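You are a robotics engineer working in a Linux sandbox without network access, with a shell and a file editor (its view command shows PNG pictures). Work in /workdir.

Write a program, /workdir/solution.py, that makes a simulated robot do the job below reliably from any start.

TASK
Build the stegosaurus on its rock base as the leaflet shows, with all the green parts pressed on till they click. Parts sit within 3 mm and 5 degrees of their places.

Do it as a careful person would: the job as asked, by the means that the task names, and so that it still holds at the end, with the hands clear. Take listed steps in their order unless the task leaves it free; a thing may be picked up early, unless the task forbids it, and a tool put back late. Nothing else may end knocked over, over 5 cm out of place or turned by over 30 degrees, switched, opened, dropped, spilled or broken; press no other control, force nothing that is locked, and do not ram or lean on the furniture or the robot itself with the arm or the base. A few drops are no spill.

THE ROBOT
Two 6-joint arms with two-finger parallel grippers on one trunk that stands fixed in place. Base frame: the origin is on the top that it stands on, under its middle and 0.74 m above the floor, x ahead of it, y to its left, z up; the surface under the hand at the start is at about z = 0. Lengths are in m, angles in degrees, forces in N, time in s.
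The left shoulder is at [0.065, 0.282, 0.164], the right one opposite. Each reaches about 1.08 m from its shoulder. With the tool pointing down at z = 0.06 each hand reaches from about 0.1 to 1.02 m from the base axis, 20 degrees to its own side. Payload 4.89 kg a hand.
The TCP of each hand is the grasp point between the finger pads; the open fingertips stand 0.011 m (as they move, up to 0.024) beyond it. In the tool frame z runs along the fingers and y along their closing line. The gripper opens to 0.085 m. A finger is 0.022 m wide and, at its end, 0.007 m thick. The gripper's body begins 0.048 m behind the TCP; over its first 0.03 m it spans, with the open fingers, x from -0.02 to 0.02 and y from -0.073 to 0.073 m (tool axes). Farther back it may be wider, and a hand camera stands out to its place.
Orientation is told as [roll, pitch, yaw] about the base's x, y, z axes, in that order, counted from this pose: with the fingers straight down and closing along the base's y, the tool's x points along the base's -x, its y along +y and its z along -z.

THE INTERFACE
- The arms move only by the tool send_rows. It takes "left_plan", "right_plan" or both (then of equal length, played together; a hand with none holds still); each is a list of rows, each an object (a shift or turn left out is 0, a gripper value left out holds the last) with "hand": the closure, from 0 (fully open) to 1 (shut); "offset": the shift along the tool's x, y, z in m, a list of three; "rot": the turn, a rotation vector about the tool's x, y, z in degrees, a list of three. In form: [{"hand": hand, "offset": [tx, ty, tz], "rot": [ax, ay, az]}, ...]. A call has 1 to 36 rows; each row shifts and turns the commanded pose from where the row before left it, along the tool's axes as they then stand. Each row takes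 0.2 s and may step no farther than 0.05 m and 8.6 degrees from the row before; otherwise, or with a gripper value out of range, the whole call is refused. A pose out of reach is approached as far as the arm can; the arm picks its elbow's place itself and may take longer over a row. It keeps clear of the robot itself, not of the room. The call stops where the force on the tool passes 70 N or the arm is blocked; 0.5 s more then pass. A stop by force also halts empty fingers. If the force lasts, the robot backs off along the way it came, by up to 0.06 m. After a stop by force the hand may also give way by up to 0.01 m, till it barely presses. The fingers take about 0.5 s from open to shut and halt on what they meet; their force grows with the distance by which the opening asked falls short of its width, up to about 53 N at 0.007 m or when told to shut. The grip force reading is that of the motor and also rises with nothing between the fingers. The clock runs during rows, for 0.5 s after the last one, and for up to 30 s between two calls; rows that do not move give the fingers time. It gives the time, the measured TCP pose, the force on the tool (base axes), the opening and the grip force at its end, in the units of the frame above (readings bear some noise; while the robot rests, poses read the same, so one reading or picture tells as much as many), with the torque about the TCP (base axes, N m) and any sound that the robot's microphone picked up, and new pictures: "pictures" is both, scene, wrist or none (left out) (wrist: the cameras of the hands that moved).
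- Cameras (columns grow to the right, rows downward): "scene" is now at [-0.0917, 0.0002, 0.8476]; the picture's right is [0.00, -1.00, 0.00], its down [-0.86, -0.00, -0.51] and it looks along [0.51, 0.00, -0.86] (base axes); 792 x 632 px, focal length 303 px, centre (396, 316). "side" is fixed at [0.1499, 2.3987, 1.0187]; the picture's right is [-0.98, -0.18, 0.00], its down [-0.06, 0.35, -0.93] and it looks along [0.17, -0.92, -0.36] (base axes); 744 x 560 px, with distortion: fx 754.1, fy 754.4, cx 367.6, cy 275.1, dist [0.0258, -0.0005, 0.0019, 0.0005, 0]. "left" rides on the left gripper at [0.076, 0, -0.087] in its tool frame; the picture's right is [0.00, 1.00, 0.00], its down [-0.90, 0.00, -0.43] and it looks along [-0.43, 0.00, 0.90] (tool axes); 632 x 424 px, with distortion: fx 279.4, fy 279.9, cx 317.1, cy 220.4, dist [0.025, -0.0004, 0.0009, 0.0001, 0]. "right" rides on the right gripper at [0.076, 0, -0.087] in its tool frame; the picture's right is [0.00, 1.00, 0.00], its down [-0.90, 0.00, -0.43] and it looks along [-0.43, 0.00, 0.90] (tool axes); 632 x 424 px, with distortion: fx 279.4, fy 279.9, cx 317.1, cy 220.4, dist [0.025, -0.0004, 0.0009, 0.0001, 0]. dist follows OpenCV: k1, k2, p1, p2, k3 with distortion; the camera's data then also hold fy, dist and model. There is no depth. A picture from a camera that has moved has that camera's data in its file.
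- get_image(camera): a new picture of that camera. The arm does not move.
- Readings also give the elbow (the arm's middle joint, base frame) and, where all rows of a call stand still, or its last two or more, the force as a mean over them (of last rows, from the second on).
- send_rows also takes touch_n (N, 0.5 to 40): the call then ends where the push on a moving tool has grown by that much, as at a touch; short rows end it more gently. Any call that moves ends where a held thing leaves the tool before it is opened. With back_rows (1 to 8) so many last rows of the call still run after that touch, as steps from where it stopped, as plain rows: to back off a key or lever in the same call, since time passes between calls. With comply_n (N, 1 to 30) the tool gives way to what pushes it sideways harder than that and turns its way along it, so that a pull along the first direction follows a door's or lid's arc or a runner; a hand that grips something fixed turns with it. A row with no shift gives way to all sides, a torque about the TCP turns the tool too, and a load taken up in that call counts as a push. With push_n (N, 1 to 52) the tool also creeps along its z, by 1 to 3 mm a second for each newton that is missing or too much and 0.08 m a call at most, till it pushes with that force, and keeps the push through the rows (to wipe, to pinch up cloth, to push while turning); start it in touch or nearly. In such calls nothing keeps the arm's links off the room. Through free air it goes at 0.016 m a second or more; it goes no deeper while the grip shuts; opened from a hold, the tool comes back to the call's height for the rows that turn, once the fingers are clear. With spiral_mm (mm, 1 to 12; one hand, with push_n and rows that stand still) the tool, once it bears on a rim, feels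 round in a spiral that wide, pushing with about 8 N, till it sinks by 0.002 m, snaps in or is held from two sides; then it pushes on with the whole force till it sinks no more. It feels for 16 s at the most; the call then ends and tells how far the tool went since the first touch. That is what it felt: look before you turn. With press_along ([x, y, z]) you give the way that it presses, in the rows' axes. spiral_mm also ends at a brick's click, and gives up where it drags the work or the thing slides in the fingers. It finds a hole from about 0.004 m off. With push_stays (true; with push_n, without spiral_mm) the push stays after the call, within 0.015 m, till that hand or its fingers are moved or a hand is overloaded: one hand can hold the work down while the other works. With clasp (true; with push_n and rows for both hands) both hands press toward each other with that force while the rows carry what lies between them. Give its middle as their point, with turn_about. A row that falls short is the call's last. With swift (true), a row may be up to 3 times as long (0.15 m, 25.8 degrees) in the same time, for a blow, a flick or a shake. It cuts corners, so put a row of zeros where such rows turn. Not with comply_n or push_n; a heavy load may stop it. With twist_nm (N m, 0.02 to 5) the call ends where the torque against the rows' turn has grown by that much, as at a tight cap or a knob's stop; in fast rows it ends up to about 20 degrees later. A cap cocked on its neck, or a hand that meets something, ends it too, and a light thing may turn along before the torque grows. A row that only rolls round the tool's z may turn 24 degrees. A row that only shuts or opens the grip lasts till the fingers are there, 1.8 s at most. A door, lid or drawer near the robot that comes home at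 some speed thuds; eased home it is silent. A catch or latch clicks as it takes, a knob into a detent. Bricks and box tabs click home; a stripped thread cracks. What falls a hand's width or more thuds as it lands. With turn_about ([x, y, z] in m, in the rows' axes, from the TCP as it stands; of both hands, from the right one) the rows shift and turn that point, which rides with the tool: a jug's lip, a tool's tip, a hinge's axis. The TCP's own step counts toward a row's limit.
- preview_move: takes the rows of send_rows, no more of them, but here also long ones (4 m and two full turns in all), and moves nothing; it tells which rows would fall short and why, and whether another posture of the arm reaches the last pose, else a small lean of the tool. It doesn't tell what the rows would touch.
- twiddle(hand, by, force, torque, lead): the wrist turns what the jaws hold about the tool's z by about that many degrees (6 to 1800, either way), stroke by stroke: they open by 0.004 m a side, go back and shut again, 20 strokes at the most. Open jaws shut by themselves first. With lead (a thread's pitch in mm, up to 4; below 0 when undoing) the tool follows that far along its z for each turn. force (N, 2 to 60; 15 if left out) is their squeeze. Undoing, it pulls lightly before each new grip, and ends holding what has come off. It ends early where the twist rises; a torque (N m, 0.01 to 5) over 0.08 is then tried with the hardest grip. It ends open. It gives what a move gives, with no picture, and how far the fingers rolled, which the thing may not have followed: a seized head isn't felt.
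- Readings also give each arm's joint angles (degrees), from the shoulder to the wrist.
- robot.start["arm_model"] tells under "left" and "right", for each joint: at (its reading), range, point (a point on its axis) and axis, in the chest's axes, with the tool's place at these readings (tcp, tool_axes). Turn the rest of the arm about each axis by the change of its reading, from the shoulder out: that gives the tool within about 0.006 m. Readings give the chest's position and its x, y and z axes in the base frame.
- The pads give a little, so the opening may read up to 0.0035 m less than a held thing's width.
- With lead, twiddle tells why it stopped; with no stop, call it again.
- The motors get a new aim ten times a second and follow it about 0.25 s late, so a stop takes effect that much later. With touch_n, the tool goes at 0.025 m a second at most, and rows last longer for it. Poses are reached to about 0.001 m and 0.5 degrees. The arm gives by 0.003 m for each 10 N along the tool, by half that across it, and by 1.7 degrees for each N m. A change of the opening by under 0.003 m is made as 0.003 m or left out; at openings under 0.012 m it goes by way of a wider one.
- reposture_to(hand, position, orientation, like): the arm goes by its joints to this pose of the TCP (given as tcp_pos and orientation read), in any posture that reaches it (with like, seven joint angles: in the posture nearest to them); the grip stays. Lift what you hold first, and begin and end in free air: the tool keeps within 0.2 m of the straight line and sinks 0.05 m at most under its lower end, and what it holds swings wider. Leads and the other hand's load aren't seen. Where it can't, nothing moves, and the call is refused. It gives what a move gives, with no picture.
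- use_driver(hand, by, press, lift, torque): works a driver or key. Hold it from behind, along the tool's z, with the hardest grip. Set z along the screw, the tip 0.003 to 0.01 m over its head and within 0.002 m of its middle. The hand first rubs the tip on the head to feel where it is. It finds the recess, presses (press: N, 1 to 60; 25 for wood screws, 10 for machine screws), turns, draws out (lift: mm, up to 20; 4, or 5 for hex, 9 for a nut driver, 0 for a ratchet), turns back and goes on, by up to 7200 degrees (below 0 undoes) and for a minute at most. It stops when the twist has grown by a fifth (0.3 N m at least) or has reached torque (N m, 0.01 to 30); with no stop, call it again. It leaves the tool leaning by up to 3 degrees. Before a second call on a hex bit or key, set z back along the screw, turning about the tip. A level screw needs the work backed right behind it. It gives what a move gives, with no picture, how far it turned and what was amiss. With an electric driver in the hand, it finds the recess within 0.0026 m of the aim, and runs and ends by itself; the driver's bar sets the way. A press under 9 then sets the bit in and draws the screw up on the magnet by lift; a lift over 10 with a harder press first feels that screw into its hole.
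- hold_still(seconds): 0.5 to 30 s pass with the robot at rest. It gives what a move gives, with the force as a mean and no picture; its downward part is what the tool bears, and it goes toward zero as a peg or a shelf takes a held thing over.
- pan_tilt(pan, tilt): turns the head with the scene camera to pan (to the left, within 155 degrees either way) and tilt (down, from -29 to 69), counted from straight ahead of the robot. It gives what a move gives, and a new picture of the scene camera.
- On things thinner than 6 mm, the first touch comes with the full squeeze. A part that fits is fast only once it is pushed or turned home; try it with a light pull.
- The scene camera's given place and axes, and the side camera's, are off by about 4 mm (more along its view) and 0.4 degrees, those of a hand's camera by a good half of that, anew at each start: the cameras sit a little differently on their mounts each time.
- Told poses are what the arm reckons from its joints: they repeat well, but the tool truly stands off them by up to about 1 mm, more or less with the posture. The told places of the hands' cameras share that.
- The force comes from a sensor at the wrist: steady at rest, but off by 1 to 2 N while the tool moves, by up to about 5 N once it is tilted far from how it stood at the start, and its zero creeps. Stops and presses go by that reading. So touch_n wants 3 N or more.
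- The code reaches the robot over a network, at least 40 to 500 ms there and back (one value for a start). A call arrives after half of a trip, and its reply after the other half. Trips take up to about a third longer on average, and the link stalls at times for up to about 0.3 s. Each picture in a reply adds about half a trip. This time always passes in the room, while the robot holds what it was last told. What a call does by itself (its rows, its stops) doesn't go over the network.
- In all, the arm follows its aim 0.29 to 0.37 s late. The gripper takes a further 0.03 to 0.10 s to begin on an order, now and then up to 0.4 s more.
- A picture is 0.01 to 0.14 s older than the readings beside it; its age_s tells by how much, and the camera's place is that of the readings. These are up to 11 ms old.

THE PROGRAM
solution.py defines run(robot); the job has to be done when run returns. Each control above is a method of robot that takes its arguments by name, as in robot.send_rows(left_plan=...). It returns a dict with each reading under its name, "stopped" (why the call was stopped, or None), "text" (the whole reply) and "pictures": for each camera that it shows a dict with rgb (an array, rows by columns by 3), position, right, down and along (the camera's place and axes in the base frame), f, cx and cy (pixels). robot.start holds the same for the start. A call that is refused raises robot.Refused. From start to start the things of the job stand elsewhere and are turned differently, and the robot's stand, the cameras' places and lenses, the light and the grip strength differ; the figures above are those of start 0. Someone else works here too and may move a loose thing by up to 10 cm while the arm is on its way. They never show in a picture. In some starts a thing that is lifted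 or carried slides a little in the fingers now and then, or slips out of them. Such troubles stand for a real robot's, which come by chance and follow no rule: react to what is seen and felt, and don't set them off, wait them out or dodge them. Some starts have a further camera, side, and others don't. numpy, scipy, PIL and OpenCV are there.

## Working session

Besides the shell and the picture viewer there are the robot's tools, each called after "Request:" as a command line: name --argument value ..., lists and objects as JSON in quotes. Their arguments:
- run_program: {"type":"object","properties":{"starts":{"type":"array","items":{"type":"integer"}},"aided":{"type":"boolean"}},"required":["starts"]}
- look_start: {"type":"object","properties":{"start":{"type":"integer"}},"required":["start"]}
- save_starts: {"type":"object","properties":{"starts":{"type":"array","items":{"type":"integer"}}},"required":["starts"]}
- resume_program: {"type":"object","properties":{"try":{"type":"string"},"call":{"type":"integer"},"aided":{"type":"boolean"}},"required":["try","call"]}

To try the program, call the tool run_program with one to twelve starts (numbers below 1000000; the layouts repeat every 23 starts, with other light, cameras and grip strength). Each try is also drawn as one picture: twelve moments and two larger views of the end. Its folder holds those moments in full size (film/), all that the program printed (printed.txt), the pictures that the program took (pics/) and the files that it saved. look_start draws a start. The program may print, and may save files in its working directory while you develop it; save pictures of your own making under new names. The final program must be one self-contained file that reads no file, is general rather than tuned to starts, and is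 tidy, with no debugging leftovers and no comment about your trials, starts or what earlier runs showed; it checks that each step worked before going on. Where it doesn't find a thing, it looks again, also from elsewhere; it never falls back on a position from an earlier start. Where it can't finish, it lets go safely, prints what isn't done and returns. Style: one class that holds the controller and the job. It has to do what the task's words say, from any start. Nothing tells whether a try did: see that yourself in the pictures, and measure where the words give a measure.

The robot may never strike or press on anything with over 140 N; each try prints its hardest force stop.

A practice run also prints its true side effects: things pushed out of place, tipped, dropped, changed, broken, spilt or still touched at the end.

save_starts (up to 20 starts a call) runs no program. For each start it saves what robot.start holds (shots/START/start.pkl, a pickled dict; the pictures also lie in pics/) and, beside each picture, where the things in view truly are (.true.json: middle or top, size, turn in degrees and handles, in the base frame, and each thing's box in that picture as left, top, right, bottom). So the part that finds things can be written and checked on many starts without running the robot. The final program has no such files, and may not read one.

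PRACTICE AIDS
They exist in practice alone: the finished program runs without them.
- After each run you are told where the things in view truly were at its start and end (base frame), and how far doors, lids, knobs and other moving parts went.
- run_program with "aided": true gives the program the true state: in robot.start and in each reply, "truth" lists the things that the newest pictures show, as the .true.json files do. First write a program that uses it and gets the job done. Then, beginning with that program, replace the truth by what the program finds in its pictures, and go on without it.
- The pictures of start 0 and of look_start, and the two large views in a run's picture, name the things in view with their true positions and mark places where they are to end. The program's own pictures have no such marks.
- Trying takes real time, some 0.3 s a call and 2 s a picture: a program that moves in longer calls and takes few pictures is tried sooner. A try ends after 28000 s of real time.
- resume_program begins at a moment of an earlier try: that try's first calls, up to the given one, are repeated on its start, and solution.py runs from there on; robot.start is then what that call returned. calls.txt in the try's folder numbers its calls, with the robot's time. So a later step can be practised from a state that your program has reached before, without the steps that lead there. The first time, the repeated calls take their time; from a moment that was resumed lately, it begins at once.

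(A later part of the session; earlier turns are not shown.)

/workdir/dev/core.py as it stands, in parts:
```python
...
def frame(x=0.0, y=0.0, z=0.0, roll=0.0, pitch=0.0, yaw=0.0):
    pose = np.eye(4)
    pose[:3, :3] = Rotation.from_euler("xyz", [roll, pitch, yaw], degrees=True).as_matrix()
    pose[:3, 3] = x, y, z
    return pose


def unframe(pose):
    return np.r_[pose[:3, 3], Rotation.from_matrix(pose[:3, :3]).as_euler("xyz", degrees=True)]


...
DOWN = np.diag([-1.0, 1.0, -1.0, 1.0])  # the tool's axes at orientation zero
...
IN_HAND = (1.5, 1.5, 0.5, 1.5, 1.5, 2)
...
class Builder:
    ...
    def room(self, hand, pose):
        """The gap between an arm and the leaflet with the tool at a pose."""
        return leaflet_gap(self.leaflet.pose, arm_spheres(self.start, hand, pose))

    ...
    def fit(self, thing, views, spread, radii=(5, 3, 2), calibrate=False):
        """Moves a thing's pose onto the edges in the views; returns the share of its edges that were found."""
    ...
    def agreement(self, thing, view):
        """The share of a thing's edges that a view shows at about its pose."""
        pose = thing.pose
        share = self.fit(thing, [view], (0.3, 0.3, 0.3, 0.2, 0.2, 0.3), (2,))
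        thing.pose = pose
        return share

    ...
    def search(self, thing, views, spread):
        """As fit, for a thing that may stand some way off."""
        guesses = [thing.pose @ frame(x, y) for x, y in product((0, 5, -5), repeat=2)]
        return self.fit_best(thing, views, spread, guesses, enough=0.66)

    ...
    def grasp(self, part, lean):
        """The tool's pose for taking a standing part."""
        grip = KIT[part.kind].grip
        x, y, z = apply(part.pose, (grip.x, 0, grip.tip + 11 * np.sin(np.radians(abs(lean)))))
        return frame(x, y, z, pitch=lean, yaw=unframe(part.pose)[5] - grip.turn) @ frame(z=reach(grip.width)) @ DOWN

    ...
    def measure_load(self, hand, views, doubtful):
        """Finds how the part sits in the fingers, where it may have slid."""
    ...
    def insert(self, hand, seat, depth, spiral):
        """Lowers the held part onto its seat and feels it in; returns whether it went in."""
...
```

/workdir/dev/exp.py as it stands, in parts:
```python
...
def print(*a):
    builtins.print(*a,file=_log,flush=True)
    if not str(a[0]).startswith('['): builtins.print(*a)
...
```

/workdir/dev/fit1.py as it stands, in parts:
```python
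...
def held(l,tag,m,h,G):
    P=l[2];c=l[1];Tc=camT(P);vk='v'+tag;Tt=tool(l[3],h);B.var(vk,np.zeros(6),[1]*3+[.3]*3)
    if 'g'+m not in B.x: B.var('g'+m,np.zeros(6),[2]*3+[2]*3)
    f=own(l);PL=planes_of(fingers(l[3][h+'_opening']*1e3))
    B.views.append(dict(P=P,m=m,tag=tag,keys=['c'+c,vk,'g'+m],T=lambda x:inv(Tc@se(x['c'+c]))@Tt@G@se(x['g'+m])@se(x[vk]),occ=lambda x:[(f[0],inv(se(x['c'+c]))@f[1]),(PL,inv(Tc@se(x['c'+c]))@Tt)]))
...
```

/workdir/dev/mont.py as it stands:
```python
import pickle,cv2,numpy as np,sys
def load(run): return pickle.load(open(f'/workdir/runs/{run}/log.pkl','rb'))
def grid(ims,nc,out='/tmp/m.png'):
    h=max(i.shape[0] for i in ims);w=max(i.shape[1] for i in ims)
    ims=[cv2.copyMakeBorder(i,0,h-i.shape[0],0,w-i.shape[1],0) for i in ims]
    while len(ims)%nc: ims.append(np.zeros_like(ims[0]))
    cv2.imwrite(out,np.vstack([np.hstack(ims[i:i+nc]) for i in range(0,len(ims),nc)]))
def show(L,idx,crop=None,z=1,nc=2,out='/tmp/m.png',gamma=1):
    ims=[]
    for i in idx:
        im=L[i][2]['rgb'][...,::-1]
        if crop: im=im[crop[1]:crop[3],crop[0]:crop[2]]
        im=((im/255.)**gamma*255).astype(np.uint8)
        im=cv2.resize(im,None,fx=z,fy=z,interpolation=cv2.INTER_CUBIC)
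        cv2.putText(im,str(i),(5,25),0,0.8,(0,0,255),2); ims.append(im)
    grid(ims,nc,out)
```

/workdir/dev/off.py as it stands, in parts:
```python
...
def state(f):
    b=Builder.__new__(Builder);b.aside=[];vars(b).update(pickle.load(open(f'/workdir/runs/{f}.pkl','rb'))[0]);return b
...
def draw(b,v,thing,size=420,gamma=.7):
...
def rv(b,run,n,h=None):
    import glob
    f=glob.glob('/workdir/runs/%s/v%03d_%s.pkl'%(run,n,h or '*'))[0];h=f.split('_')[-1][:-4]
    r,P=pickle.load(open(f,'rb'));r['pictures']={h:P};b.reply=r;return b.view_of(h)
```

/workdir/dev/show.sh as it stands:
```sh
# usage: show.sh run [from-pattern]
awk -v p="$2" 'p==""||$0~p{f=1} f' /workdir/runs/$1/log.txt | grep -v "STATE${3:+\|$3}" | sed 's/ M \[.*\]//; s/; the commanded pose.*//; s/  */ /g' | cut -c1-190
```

```bash
cd /workdir; sed -n 160,215p runs/032_start30/log.txt | grep -v "agree\|stock" | sed 's/; the commanded pose.*//; s/  */ /g' | cut -c1-190; echo ......; sed -n 330,440p runs/032_start30/log.txt | grep -v "agree\|stock" | sed 's/; the commanded pose.*//; s/  */ /g' | cut -c1-170
```

```text
[228 445] ===== room for the tail
[228 445] ===== tail
[233 454] best back 0.82 [497.53 -61.18 73.31 -0.12 -0.05 71.77] d [ 1.16 -0.41 -0.69 -0.12 -0.05 -0.18]
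[235 459] push right 8 [ 482.7 -105.5 128.5 0.2 -15.3 72. ] F [-1.8, -0.1, 7.7] open 0.0
[236 461] push right 25 [ 482.8 -105.5 128.4 0.1 -15.4 72. ] F [-5.4, -1.1, 24.8] open 0.0
[239 465] grasp (0, 49) gap 18.2
[240 467] fit tail 0.89 [306.83 191.24 0.47 0.38 -0. 93.29] d [ 0.28 0.04 0.45 0.12 -0.15 0.07] 
[243 472] closed left w 35 open 35.1 off [ 0.03 0.67 0.21 -0.1 0.1 -0.31]
[246 474] TEXT left stopped in row 2 (left hand): the force on the tool passed its limit at 70 N (the readings are from after the stop)
tail, attempt 1: the tail slipped out of the fingers
[253 486] STANDUP
[259 498] STRAY tail [303.87 254.63 37.19] 0.87 [308.42 190.23 -0.17 0.01 0.07 94.03]
[260 498] grasp (0, 49) gap 18.8
[261 498] grasp (0, 49) gap 18.8
[263 502] fit tail 0.82 [308.55 190.37 0.15 -0.17 0.23 94.09] d [ 0.13 -0.14 0.32 -0.17 0.23 0.06] 
[266 507] closed left w 35 open 35.1 off [-0.19 0.39 -0.24 0. 0. 0.09]
[271 515] best back 0.79 [497.94 -60.77 73.39 0.03 -0.05 71.86] d [ 0.52 -0.26 0.08 0.14 0. 0.09]
[273 520] push right 8 [ 483.5 -105.9 128.5 0.2 -15.2 72. ] F [-2.9, -0.4, 8.1] open 0.0
[274 522] push right 25 [ 483.5 -105.9 128.4 0.1 -15.4 72. ] F [-6.7, -1.3, 24.9] open 0.0
[276 524] TEXT left heard: thud | stopped in row 5 (left hand): the held thing left the tool
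tail, attempt 2: the tail slipped out of the fingers
[283 534] STANDUP
[289 546] STRAY tail [451.22 255.01 246.5 ] 0.83 [ 506.62 277.76 35.7 -129.73 11.08 -178.58]
[290 546] PINCH [ 506.62 277.76 35.7 -129.73 11.08 -178.58] tool [ 441.61 251.08 37.42 -38.85 0. -169.5 ] 20 hold [ 64.09 -27.02 10.13 90. 0. -14.29]
[294 557] closed left w 20 open 20.5 off [-0.29 -0.19 0.05 0.15 -0.13 -0.16]
[295 559] HANDOVER
[302 569] TEXT right stopped in row 7 (right hand): the force on the tool changed by as much as was asked
[303 571] closed right w 35 open 44.8 off [ 0.59 0.11 -69.1 -0.06 0.08 -0.05]
tail, attempt 3: the fingers did not get hold of the tail
[309 583] SETDOWN left
[313 590] TEXT left stopped in row 11 (left hand): the force on the tool changed by as much as was asked
[314 592] push left 1 [170.44 78.9 -42.32 -89.85 14.21 18.21] F [0.5, -0.6, 0.7] open 19.7
[316 595] set [453.53 57.72 31.37 -89.85 14.21 89.88]
[318 598] STANDUP
[324 610] STRAY tail [440.16 119.56 15.75] 0.80 [ 445.53 52.58 20.51 -126.28 3.36 89.15]
[325 610] PINCH [ 445.53 52.58 20.51 -126.28 3.36 89.15] tool [ 446.46 121.49 46.36 -18.26 19.07 -101.36] 10 hold [ 67.28 -24.11 -17.58 -140.67 -21.35 167.3 ]
[331 624] closed left w 10 open 18.1 off [ -1.68 0.48 -44.26 0.02 -0.05 0.06]
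tail, attempt 4: the fingers did not get hold of the tail
[337 631] STANDUP
[343 643] STRAY tail [435.59 115.91 8.81] 0.88 [ 445.76 51.92 20.67 -126.3 3.26 89.25]
[344 643] PINCH [ 445.76 51.92 20.67 -126.3 3.26 89.25] tool [ 448.42 119.26 33.43 -18.25 19.07 -101.22] 28 hold [ 66.54 -12.3 -11.24 -140.7 -21.27 167.37]
......
[543 1027] best rack 0.65 [526.63 306.29 1.09 0.56 0.08 113.71] d [ 0.15 0.1 -0.28 0.14 0.05 0.02]
[545 1028] best rack 0.62 [522.35 304.62 1.46 0.32 0.17 113.51] d [ 0.19 4.6 0.33 -0.24 0.08 -0.2 ]
[547 1030] best rack 0.63 [526.67 306.06 1.43 0.48 -0.05 113.8 ] d [-0.41 -4.54 -0.01 0.16 -0.22 0.29]
yellow tail plate, attempt 1: no yellow plate is to be seen in the rack
[555 1042] STANDUP
[561 1054] STRAY yellow plate [526.81 306.1 18.62] 0.00 [526.84 304.43 0. 0. -0. 115.69]
[567 1070] STRAY yellow plate [516.31 244.15 12. ] 0.92 [518.62 248.76 6.56 -9.48 -11.71 115.29]
[568 1070] PINCH [518.62 248.76 6.56 -9.48 -11.71 115.29] tool [515.93 242.72 46.36 -5.29 -0. 114.19] 5 hold [ 3.85 -1.62 40.13 4.16 11.73 0.85]
[572 1083] closed left w 5 open 5.1 off [ 0.96 0.28 -0.77 0.01 0.22 0.17]
[573 1084] SETDOWN left
[577 1089] TEXT left stopped in row 4 (left hand): the force on the tool changed by as much as was asked
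[578 1091] push left 1 [236.51 112.28 -72.34 -0.12 -0.06 18.58] F [0.6, -0.1, 0.3] open 5.1
[580 1094] set [439.9 119.77 16.6 -0.12 -0.06 90.23]
[586 1104] STRAY yellow plate [439.86 119.75 33.8 ] 0.71 [433.56 127.57 23.91 92.61 0.86 168.05]
[587 1104] PINCH [433.56 127.57 23.91 92.61 0.86 168.05] tool [433.08 126.92 45.81 -0.86 0. 78.05] 10 hold [ -0. 21.85 -1.73 -180. -87.39 90. ]
[591 1116] closed left w 10 open 10.0 off [-0.75 0.24 -0.39 -0.16 0.3 -0.05]
[592 1118] HANDOVER
[602 1133] closed right w 5 open 4.9 off [ 0.03 0.2 -0.72 0.01 -0.18 0.14]
[606 1140] handed
[606 1140] SETDOWN right
[610 1147] TEXT right stopped in row 4 (right hand): the force on the tool changed by as much as was asked
[611 1149] push right 1 [236.76 113.19 -72.01 0.21 -0.16 18.57] F [0.5, 1.8, 1.0] open 4.9
[613 1152] set [439.11 120.3 16.94 0.21 -0.16 90.22]
[621 1168] STRAY yellow plate [439.17 120.25 34.14] 0.85 [435.93 123.35 23.78 90.16 -3.11 -90.22]
[622 1168] PINCH [435.93 123.35 23.78 90.16 -3.11 -90.22] tool [ 409.65 120.57 46.53 2.63 -0. -145.2 ] 20 hold [ 4.11 22.63 26.21 -87.64 -54.99 -2.88]
[626 1176] closed left w 20 open 19.7 off [-0.12 0.6 0.36 -0.17 0.01 -0.2 ]
[627 1177] SETDOWN left
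[631 1186] TEXT left stopped in row 4 (left hand): the force on the tool changed by as much as was asked
[632 1188] push left 1 [219.74 117.24 -68.13 88.8 -1.01 73.17] F [-0.9, -1.2, 1.3] open 19.7
[634 1191] set [429.9 105.41 20.81 88.8 -1.01 144.83]
[640 1201] STRAY yellow plate [439.81 119.47 21.17] 0.87 [430.39 106.14 24.09 90.94 2.05 144.28]
[641 1201] PINCH [430.39 106.14 24.09 90.94 2.05 144.28] tool [441.9 129.16 46.23 -1.14 0. 89.26] 20 hold [ 3.3 22.69 25.05 -92.77 -54.97 3.39]
[645 1213] closed left w 20 open 19.7 off [-0.04 0.3 -0.47 -0.04 0.2 0.06]
[646 1214] SETDOWN left
[650 1217] TEXT left stopped in row 4 (left hand): the force on the tool changed by as much as was asked
[651 1219] push left 1 [220.1 117.07 -68.36 91.32 0.98 73.43] F [-0.3, -0.9, 2.2] open 19.7
[653 1222] set [430.18 105.7 20.58 91.32 0.98 145.09]
[659 1232] STRAY yellow plate [440.02 119.8 20.18] 0.85 [430.75 106.73 24.41 91.51 2.37 144.07]
[660 1232] PINCH [430.75 106.73 24.41 91.51 2.37 144.07] tool [442.39 129.7 46.27 -1.07 0. 89.04] 20 hold [ 3.15 22.66 24.84 -93.7 -54.94 4.52]
[664 1245] closed left w 20 open 19.7 off [ 0.3 -0.22 -0.53 0.33 0.3 0.13]
[665 1246] SETDOWN left
[669 1249] TEXT left stopped in row 4 (left hand): the force on the tool changed by as much as was asked
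[670 1252] push left 1 [220.2 117.67 -67.62 92.18 0.88 73.73] F [0.1, -0.8, 2.5] open 19.7
[672 1255] set [429.65 105.98 21.32 92.18 0.88 145.38]
yellow tail plate, attempt 2: the yellow plate will not stand
[678 1261] STANDUP
[684 1273] STRAY yellow plate [439.42 120.12 20.67] 0.84 [431.54 107.05 24.62 -91.17 -2.15 -34.83]
[685 1273] PINCH [431.54 107.05 24.62 -91.17 -2.15 -34.83] tool [442.72 130.08 46.64 1.09 0. -89.85] 20 hold [ -3.14 -22.67 24.83 93.13 54.96 3.82]
[689 1281] closed left w 20 open 19.7 off [-0.48 -0.63 0.63 0.19 -0. 0.05]
[690 1283] SETDOWN left
[694 1290] TEXT left stopped in row 3 (left hand): the force on the tool changed by as much as was asked
[695 1292] push left 1 [253.35 107.93 -67.9 -92.08 -1.2 73.34] F [1.3, -0.9, 1.3] open 19.7
[697 1295] set [449.32 134.38 21.04 -92.08 -1.2 145. ]
[703 1305] STRAY yellow plate [439.45 120.31 20.42] 0.82 [451.3 135.43 23.59 -88.26 2.87 144.68]
[704 1305] PINCH [451.3 135.43 23.59 -88.26 2.87 144.68] tool [438.96 112.52 46.33 -1.36 0. 89.65] 20 hold [ -4.31 -21.76 26.5 85.62 54.9 -5.35]
[708 1318] closed left w 20 open 19.7 off [-0.28 -0.15 -0.56 0.04 0.2 -0.06]
[709 1319] HANDOVER
[718 1332] TEXT right stopped in row 7 (right hand): the force on the tool changed by as much as was asked (hand on the other arm)
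[719 1334] closed right w 5 open 14.9 off [ -0.48 -0.89 -69.3 0.17 0.12 -0.06]
yellow tail plate, attempt 3: the fingers did not get hold of the yellow plate
[725 1347] SETDOWN left
[729 1351] TEXT left stopped in row 3 (left hand): the force on the tool changed by as much as was asked
[730 1354] push left 1 [253.27 106.32 -65.78 -87.56 1.53 73.45] F [-0.3, -0.8, 1.8] open 19.7
[732 1356] set [450.83 133.8 23.16 -87.56 1.53 145.1 ]
[734 1360] STANDUP
[740 1372] STRAY yellow plate [440.98 119.71 23.9 ] 0.76 [451.68 135.56 23.33 -87.03 3.47 145.07]
[741 1372] PINCH [451.68 135.56 23.33 -87.03 3.47 145.07] tool [439.58 111.6 45.94 -1.15 -0. 90. ] 20 hold [ -5.17 -20.94 27.7 83.71 54.78 -7.68]
[745 1384] closed left w 20 open 19.7 off [ 0.2 0.28 -0.06 0.35 -0.2 -0.09]
[746 1386] SETDOWN left
[750 1389] TEXT left stopped in row 3 (left hand): the force on the tool changed by as much as was asked
[751 1391] push left 1 [253.29 107.6 -66.86 -85.92 2.42 73.37] F [1.5, -0.4, 1.0] open 19.7
[753 1394] set [449.62 134.22 22.08 -85.92 2.42 145.03]
[759 1404] STRAY yellow plate [439.74 120.19 23.31] 0.75 [450.67 134.72 23.07 -87.24 3.67 144.97]
[760 1404] PINCH [450.67 134.72 23.07 -87.24 3.67 144.97] tool [438.42 110.77 45.77 -1.42 0. 89.91] 20 hold [ -5.16 -21.11 27.69 83.79 54.79 -7.59]
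[764 1417] closed left w 20 open 19.7 off [ 0.27 -0.07 0.28 0.08 0.11 0.31]
[765 1418] HANDOVER
[772 1427] TEXT right stopped in row 8 (right hand): the force on the tool changed by as much as was asked (hand on the other arm)
[773 1429] closed right w 5 open 14.9 off [ 0.47 0.78 -70.48 0.44 -0.1 -0.06]
yellow tail plate, attempt 4: the fingers did not get hold of the yellow plate
[779 1438] SETDOWN left
[783 1443] TEXT left stopped in row 2 (left hand): the force on the tool changed by as much as was asked
[784 1445] push left 1 [252.84 108.65 -66.68 -86.13 2.24 73.57] F [-0.1, -0.9, 0.9] open 19.7
[786 1448] set [448.48 134.12 22.26 -86.13 2.24 145.22]
[788 1452] STANDUP
```

```bash
cd /workdir; sed -n 295,350p runs/032_start45/log.txt | grep -v "agree\|stock" | sed 's/; the commanded pose.*//; s/  */ /g' | cut -c1-190; echo ....; sed -n 30,50p runs/032_start43/log.txt | grep -v "agree\|stock" | sed 's/; the commanded pose.*//; s/  */ /g' | cut -c1-190
```

```text
[453 902] best rack 0.63 [572.64 314.07 1.1 -0.51 0.18 -71.19] d [-0.3 -0.16 -0.38 0.04 -0.02 0.03]
[455 904] best rack 0.66 [572.6 313.39 1.52 -0.42 0.14 -71.13] d [ 0.63 -0.26 0.42 0.08 -0.04 0.05]
[457 906] best rack 0.67 [573.08 314.5 0.95 -0.38 -0.09 -71.3 ] d [-0.9 0.82 -0.57 0.05 -0.23 -0.17]
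[458 906] grasp (0, 19) gap 6.9
[460 909] fit spike 0.86 [510.88 398.59 6.3 -0.1 -0.32 108.95] d [-0.47 1.09 1. -0.1 0.08 -0.82] 
[463 914] closed left w 5 open 5.3 off [ 0.03 -0.43 -0.61 -0.3 0. 0.25]
[466 918] TEXT left stopped in row 5 (left hand): the held thing left the tool
outer spike, attempt 1: the spike slipped out of the fingers
[474 931] STANDUP
[480 944] STRAY spike [499.51 359.83 152.8 ] 0.47 [499.78 394.93 0.02 0.01 0.01 -71.1 ]
[486 962] STRAY spike [493.34 393.01 12. ] 0.51 [511.03 399.66 11.54 22.47 -2.08 -66.98]
[487 962] PINCH [511.03 399.66 11.54 22.47 -2.08 -66.98] tool [ 503.29 397.71 45.44 2.08 -0. -156.98] 5 hold [ -0. 5.69 34.37 0. -22.47 -90. ]
[491 971] closed left w 5 open 5.3 off [-0.05 -0.14 0.44 -0.02 -0.11 0.21]
[492 972] SETDOWN left
[497 979] TEXT left stopped in row 8 (left hand): the force on the tool changed by as much as was asked
[498 982] push left 1 [ -81.57 -167.77 -78.75 0.08 -0.08 -107.44] F [-0.6, -0.7, 1.2] open 4.9
[500 985] set [590.91 90.28 4.11 0.08 -0.08 0.26]
[506 1001] STRAY spike [590.89 90.25 22.31] 0.74 [590.89 89.6 0.04 -0. -0.03 -0.06]
[507 1001] grasp (0, 19) gap 66.5
[508 1001] grasp (0, 19) gap 66.5
[510 1011] fit spike 0.76 [591.08 89.73 0.48 0.06 0.17 179.82] d [-0.18 -0.13 0.43 0.06 0.17 -0.12] 
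[513 1016] closed left w 5 open 4.9 off [ 0.54 0.34 -0.33 0. -0.1 0.02]
[518 1026] best neck 0.75 [472.8 -89.49 73.2 -0.08 0.05 108.14] d [ 1.4 -0.37 -0.8 -0.08 0.05 0.39]
[525 1037] fit spike held 0.52 [ -0.77 -0.64 37.5 -179.65 0.01 89.87] d [-0.26 -0.31 0.02 0.19 -0.17 0.11] 
[525 1037] best tail 0.84 [429.86 45.03 74.31 -0.05 0.01 107.76] d [-0.8 -1.06 0.31 -0.05 0.01 -0.37]
[527 1042] TEXT left stopped in row 5 (left hand): the force on the tool changed by as much as was asked
[528 1047] push left 6 [-0.53 -0.29 13.51 0.05 0.19 -0.23] F [-0.7, 0.4, 6.0] open 3.2
[529 1064] TEXT left the left tool went since the first touch: [0.0009, 0.0017, 0.0011]
outer spike, attempt 2: the spike slipped out of the fingers
[535 1075] TEXT left stopped in row 2 (left hand): the held thing left the tool
outer spike, attempt 3: stopped in row 2 (left hand): the held thing left the tool
[541 1082] STANDUP
[547 1095] STRAY spike [399.22 145. 113.81] 0.35 [ 407.39 145.79 102.97 -176.79 37.22 13.13]
[553 1113] STRAY spike [426.03 125.82 12. ] 0.40 [400.99 146.13 92.88 -3.04 0. 104.04]
[559 1129] STRAY spike [383.99 113.04 12. ] 0.41 [399.63 145.3 91.88 1.38 2.13 107.37]
[565 1148] STRAY spike [391.07 189.25 12. ] 0.21 [399.96 145.23 93.68 -0.64 -1.08 109.06]
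[571 1164] STRAY spike [415.95 169.03 12. ] 0.27 [400.51 146.8 93.23 -4.67 -4.1 102.12]
[577 1183] STRAY spike [414.31 200.15 12. ] 0.23 [399.91 144.62 94.45 -2.79 -0.59 104.36]
[583 1200] STRAY spike [365.03 155.15 12. ] 0.22 [398.58 145.6 93.88 3.44 -0. 103.48]
[589 1216] STRAY spike [346.48 117.1 12. ] 0.30 [400.06 146.62 91.77 -3.85 -2.28 109.77]
[595 1232] STRAY spike [455.04 143.85 12. ] 0.48 [397.51 145.06 90.51 -1.47 0.73 108.51]
[601 1250] STRAY spike [345.99 185.62 12. ] 0.27 [398.11 144.75 93.84 1.84 -1.51 109.86]
[607 1266] STRAY spike [447.97 89.13 12. ] 0.31 [398.62 144.92 92.72 2.59 -0.57 106.97]
[613 1284] STRAY spike [331.56 141.43 12. ] 0.22 [399.51 144.76 94.53 -1.21 -0.42 109.9 ]
[619 1300] STRAY spike [419.61 90.13 12. ] 0.30 [399.43 145.26 94.07 -0.43 -1.48 103.75]
[625 1317] STRAY spike [445.39 192.53 12. ] 0.16 [399.09 143.9 96.01 0.97 1.53 108.03]
outer spike, attempt 4: the stray spike is not to be seen
[635 1333] best neck 0.78 [473.6 -89.38 73.4 -0.02 0.05 107.85] d [ 0.65 -0.66 -0.6 -0.02 0.05 0.09]
....
[63 132] ===== plaque
[65 138] best rack 0.64 [598.39 230.1 1.38 0.31 -0.17 100.28] d [-2.46 -3.35 1.38 0.31 -0.17 -0.49]
[66 138] grasp (0, 19) gap 4.4
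[68 143] fit plaque 0.74 [645.25 137.46 5.42 0.39 -0.97 100.73] d [ 0.31 0.21 0.31 0.12 0.09 -0.79] 
[71 148] closed left w 5 open 4.9 off [ 0.23 -0.2 -0.2 0.3 0.3 -0.17]
[75 155] TEXT left stopped in row 4 (left hand): the held thing left the tool
plaque, attempt 1: the plaque slipped out of the fingers
[81 164] STANDUP
[87 178] STRAY plaque [ 582.77 -118.55 83.32] 0.27 [ 572.91 -121.51 16.51 90. 0.01 -116.19]
[93 197] STRAY plaque [ 556.47 -116.45 12. ] 0.36 [ 565.74 -126.19 20.76 37.92 -11.68 -122.97]
[99 216] STRAY plaque [ 503.88 -161.91 12. ] 0.27 [ 465.2 -162.41 24.2 -180. -0. -25.28]
plaque, attempt 2: a place is out of the left hand's reach
[106 228] STANDUP
[112 242] STRAY plaque [ 582.77 -118.55 83.32] 0.28 [ 561.58 -111.37 38.19 180. -0.01 -122.94]
[118 260] STRAY plaque [ 556.63 -115.73 12. ] 0.31 [ 558.05 -119.7 13.98 -0.02 -0.01 55.2 ]
[124 279] STRAY plaque [ 504.29 -160.97 12. ] 0.42 [ 474.68 -148.31 2.49 -90. -0. 157.7 ]
[126 288] TEXT left the left upper arm leant on something, up to 76 N | hardest press of base, trunk or arm so far: 74 N | stopped in row 29 (left hand): the arm was blocked (upper arm on so
plaque, attempt 3: stopped in row 29 (left hand): the arm was blocked (upper arm on something outside)
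[127 290] TEXT right the left upper arm leant on something, up to 66 N | hardest press of base, trunk or arm so far: 74 N
[129 292] TEXT right the left upper arm leant on something, up to 66 N | hardest press of base, trunk or arm so far: 74 N
```

```bash
cd /workdir; cat > /tmp/t_open.py <<'E'
import re,glob,collections
import numpy as np
out=collections.defaultdict(list)
for f in sorted(glob.glob('/workdir/runs/03[12]_start*/log.txt'))+sorted(glob.glob('/workdir/runs/028_start*/log.txt')):
    w=None;held=None
    for l in open(f):
        m=re.search(r'closed (\w+) w (\d+) open ([\d.]+)',l)
        if m: w=float(m[3]);hand=m[1];held=None
        m=re.search(r'(fit|best) (.*?) held ([\d.]+) .*d \[(.*?)\]',l)
        if m: held=(m[2],float(m[3]),np.array(m[4].split(),float))
        m=re.search(r'push (\w+) 6 \[(.*?)\].*open ([\d.]+)',l)
        if m and w and held:
            out[held[0]].append((round(float(m[3])-w,1),held[1],f.split('/')[-2][4:],held[2].round(0).tolist(),float(m[2].split()[2])));w=None
for k,v in out.items():
    print(k,len(v),sorted(collections.Counter(x[0] for x in v).items()))
    for x in v:
        if abs(x[0])>.35 or x[1]<.55 or np.abs(x[3]).max()>2.5: print('    ',x)
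E
python3 /tmp/t_open.py | cut -c1-170 | head -90
```

```text
plaque 23 [(0.0, 23)]
     (0.0, 0.81, 'start24', [3.0, -0.0, -0.0, -0.0, 0.0, -1.0], 5.07)
thin leg 46 [(-0.4, 1), (-0.3, 1), (0.0, 44)]
     (-0.3, 0.72, 'start33', [0.0, -0.0, 10.0, -0.0, -0.0, 1.0], 0.84)
     (0.0, 0.7, 'start34', [2.0, -0.0, 1.0, 1.0, -3.0, 0.0], 0.88)
     (-0.4, 0.86, 'start36', [-0.0, -0.0, 0.0, 0.0, -0.0, 1.0], 1.39)
thick leg 45 [(-0.5, 1), (-0.4, 2), (0.0, 42)]
     (-0.4, 0.88, 'start42', [1.0, -0.0, 0.0, -0.0, 0.0, 0.0], 1.55)
     (-0.5, 0.82, 'start19', [1.0, -0.0, 1.0, 0.0, -4.0, 0.0], 4.15)
     (-0.4, 0.83, 'start4', [-0.0, -0.0, -0.0, 0.0, -0.0, 1.0], 7.19)
belly 22 [(0.0, 22)]
back 22 [(-0.5, 1), (0.0, 21)]
     (-0.5, 0.8, 'start33', [0.0, 0.0, 0.0, -0.0, -0.0, 0.0], 0.75)
neck 22 [(0.0, 22)]
tail 22 [(-0.4, 1), (0.0, 21)]
     (-0.4, 0.89, 'start4', [-1.0, 1.0, -2.0, 0.0, -1.0, 0.0], 0.86)
head 29 [(0.0, 29)]
orange plate 41 [(-0.6, 1), (-0.5, 2), (-0.4, 2), (-0.3, 1), (-0.2, 1), (0.0, 31), (0.4, 2), (0.5, 1)]
     (0.4, 0.98, 'start6', [-1.0, 1.0, 0.0, 1.0, 0.0, -0.0], 0.03)
     (-0.6, 0.56, 'start30', [-1.0, 0.0, 0.0, 2.0, -1.0, -1.0], 23.11)
     (-0.5, 0.94, 'start37', [-0.0, 0.0, 0.0, -1.0, 0.0, 0.0], -0.15)
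     (0.5, 0.97, 'start42', [-1.0, -0.0, 0.0, 0.0, 0.0, -0.0], -0.19)
     (-0.4, 0.94, 'start45', [-0.0, 0.0, 0.0, -2.0, 0.0, 1.0], 0.15)
     (-0.5, 0.97, 'start15', [-0.0, 0.0, 0.0, -1.0, 0.0, 1.0], 0.4)
     (-0.4, 0.98, 'start19', [0.0, -0.0, 0.0, 0.0, 0.0, -0.0], 9.53)
     (0.4, 0.98, 'start21', [-0.0, 0.0, 0.0, -0.0, 0.0, 0.0], -0.21)
red plate 21 [(0.0, 21)]
pink plate 39 [(-0.8, 1), (-0.5, 5), (-0.4, 4), (0.0, 29)]
     (-0.5, 0.92, 'start3', [-0.0, 0.0, -0.0, -0.0, 0.0, -0.0], 1.44)
     (-0.4, 0.92, 'start34', [-0.0, 0.0, 0.0, -0.0, -0.0, 0.0], -0.41)
     (-0.4, 0.57, 'start36', [0.0, 0.0, -0.0, -0.0, 0.0, -0.0], 5.19)
     (-0.5, 0.71, 'start37', [-0.0, -0.0, -0.0, 0.0, -0.0, 0.0], 0.09)
     (-0.5, 0.95, 'start42', [-0.0, -0.0, 0.0, -0.0, -0.0, -0.0], 9.29)
     (-0.5, 0.98, 'start42', [-1.0, -0.0, 0.0, -0.0, -0.0, -0.0], 5.52)
     (-0.4, 0.85, 'start45', [-1.0, 0.0, 0.0, 0.0, 0.0, 0.0], -0.26)
     (-0.5, 0.75, 'start15', [-0.0, -0.0, 0.0, 0.0, -0.0, -0.0], 8.83)
     (-0.4, 0.93, 'start21', [-1.0, -0.0, 0.0, -0.0, 1.0, -0.0], -0.02)
     (-0.8, 0.36, 'start4', [-1.0, -0.0, 0.0, -0.0, 0.0, -0.0], 17.94)
yellow plate 39 [(-0.5, 5), (-0.4, 1), (-0.3, 1), (0.0, 32)]
     (-0.5, 0.93, 'start3', [-0.0, -0.0, 0.0, 0.0, 0.0, 0.0], 10.28)
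     (-0.5, 0.94, 'start3', [-0.0, -0.0, 0.0, 0.0, -0.0, 0.0], -0.16)
     (-0.5, 0.98, 'start33', [-1.0, -0.0, 0.0, -0.0, 0.0, -0.0], 0.0)
     (-0.5, 0.92, 'start37', [0.0, -0.0, -0.0, 0.0, 0.0, 0.0], 1.29)
     (-0.5, 0.99, 'start42', [0.0, -0.0, 0.0, 0.0, -0.0, 0.0], -0.15)
     (-0.4, 0.78, 'start45', [-0.0, 0.0, 0.0, 0.0, 0.0, 0.0], 1.14)
     (0.0, 0.32, 'start4', [-0.0, -2.0, 0.0, 1.0, 1.0, -1.0], 10.15)
spike 38 [(-1.7, 1), (-0.5, 8), (-0.4, 7), (-0.3, 10), (0.0, 12)]
     (-0.4, 0.9, 'start21', [0.0, 0.0, -0.0, -0.0, 0.0, -0.0], 1.18)
     (-0.5, 0.96, 'start3', [0.0, -1.0, 0.0, -0.0, 0.0, -0.0], 8.12)
     (-0.4, 0.9, 'start6', [0.0, -1.0, 0.0, 0.0, 0.0, -0.0], -0.15)
     (-0.5, 0.86, 'start33', [0.0, -0.0, 0.0, 0.0, 0.0, -0.0], -0.5)
     (-0.5, 0.86, 'start33', [0.0, -1.0, 0.0, -0.0, 0.0, -0.0], 0.27)
     (-0.4, 0.56, 'start34', [0.0, -0.0, 0.0, -0.0, 0.0, -0.0], 0.34)
     (-0.4, 0.81, 'start36', [-0.0, 2.0, -0.0, -0.0, 2.0, -1.0], 15.62)
     (-0.5, 0.65, 'start37', [1.0, 1.0, -0.0, 1.0, 0.0, -0.0], 10.07)
     (-0.5, 0.81, 'start42', [-0.0, -1.0, 0.0, 0.0, -0.0, 0.0], -1.14)
     (-0.5, 0.87, 'start42', [0.0, -0.0, -0.0, -0.0, 0.0, -0.0], -0.76)
     (-1.7, 0.52, 'start45', [-0.0, -0.0, 0.0, 0.0, -0.0, 0.0], 13.51)
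     (-0.5, 0.9, 'start15', [1.0, -0.0, 0.0, 0.0, 0.0, -0.0], 0.3)
     (-0.5, 0.42, 'start15', [-0.0, 0.0, -0.0, 1.0, -0.0, 0.0], 1.18)
     (-0.4, 0.61, 'start19', [1.0, 0.0, 0.0, 1.0, 0.0, -0.0], 7.4)
     (-0.4, 0.62, 'start21', [-1.0, 0.0, -0.0, -0.0, -0.0, 0.0], 0.28)
     (-0.4, 0.86, 'start22', [-1.0, -0.0, 0.0, 0.0, -1.0, 1.0], 0.45)
```

```bash
cd /workdir; cat > /tmp/t_room.py <<'E'
import sys; sys.path.insert(0,'/workdir/dev')
from off import *
import glob
b=state('032_start43/stand_106')
print('leaflet',unframe(b.leaflet.pose))
for y in (100,0,-100,-160,-250,-350):
    print(y,[ [int(b.room(h,frame(x,y,z)@DOWN)) for z in (30,140,320)] for h in ('left','right') for x in (330,450,600)])
t=time.time(); b.room('left',frame(450,0,100)@DOWN); print(time.time()-t)
b=state('032_start45/outer_spike')
tail=open('/workdir/runs/032_start45/calls.txt').read().split('\n')
print('\n'.join(l[:150] for l in tail[519:531]))
E
python3 /tmp/t_room.py; ls runs/032_start45/v52*
```

```text
leaflet [299. -11.   0.   0.   0.  91.]
100 [[-6, 49, 144], [85, 107, 120], [44, 63, 76], [-6, 49, 152], [75, 98, 112], [22, 41, 48]]
0 [[-7, 47, 155], [86, 110, 125], [38, 60, 71], [-7, 47, 155], [80, 104, 118], [30, 52, 64]]
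-100 [[-9, 46, 155], [78, 103, 117], [25, 45, 53], [-9, 46, 137], [76, 99, 112], [32, 53, 66]]
-160 [[-10, 45, 150], [69, 92, 105], [10, 30, 28], [-10, 45, 121], [69, 91, 103], [31, 50, 63]]
-250 [[0, 48, 126], [52, 70, 73], [-16, -2, 14], [0, 48, 88], [55, 73, 82], [26, 42, 53]]
-350 [[64, 85, 73], [18, 30, -19], [-48, -43, 17], [45, 51, 50], [34, 48, 56], [23, 31, 38]]
0.0014891624450683594
520 1028.1 s send_rows
521 1031.2 s send_rows
522 1032.7 s send_rows
523 1032.9 s preview_move
524 1035.6 s send_rows
525 1037.4 s send_rows
526 1038.7 s send_rows
527 1041.5 s send_rows
528 1046.8 s send_rows
529 1064.0 s send_rows
530 1065.9 s send_rows
531 1067.6 s send_rows
runs/032_start45/v524_left.pkl
runs/032_start45/v525_left.pkl
```

```bash
cd /workdir; cat > /tmp/t_slid.py <<'E'
import sys; sys.path.insert(0,'/workdir/dev')
from off import *
import glob,re
ims=[]
for run,st,kind,ns,turn in (('032_start45','outer_spike','spike',(524,525),0),):
    b=state(run+'/'+st)
    part=Record(kind=kind,pose=np.eye(4)); g=inv(b.grasp(part,0)); part.pose=g; b.held['left']=part
    vs=[rv(b,run,n) for n in ns]
    for d in (False,True):
        part.pose=g; t=time.time(); b.measure_load('left',vs,d); print(d,unframe(part.pose),unframe(g),[b.agreement(part,v) for v in vs],time.time()-t)
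        ims+=[draw(b,v,part,300) for v in vs]
    for z in range(0,18,2):
        part.pose=frame(z=z)@g; print(z,round(b.fit(part,vs,IN_HAND),2),unframe(part.pose))
cv2.imwrite('/tmp/m.png',np.hstack(ims))
E
python3 /tmp/t_slid.py
```

```text
False [ -0.59  -0.47  37.15 179.91   0.3   89.79] [   0.      0.     37.19 -180.      0.     90.  ] [np.float64(0.2477138896577032), np.float64(0.29728496467781507)] 0.019585371017456055
True [  -0.14   -0.12   50.82 -177.41   -0.75   92.18] [   0.      0.     37.19 -180.      0.     90.  ] [np.float64(0.9070166153942583), np.float64(0.9071141460615494)] 0.06979632377624512
0 0.54 [ -0.59  -0.47  37.15 179.91   0.3   89.79]
2 0.54 [ -1.71  -0.45  39.08 179.97   0.3   89.82]
4 0.58 [   0.12   -0.28   41.18 -179.73    0.55   89.63]
6 0.48 [ -0.8   -0.26  43.12 179.17   0.51  89.65]
8 0.73 [  0.04  -0.07  45.15 179.44   0.8   89.68]
10 0.91 [   1.6     0.01   47.31 -179.72    0.89   89.78]
12 0.88 [  0.59  -0.09  49.23 179.82   0.34  90.93]
14 0.94 [ -0.39   0.13  51.15 179.98   1.08  89.71]
16 0.93 [  -1.39    0.18   53.06 -179.87    1.05   89.71]
```

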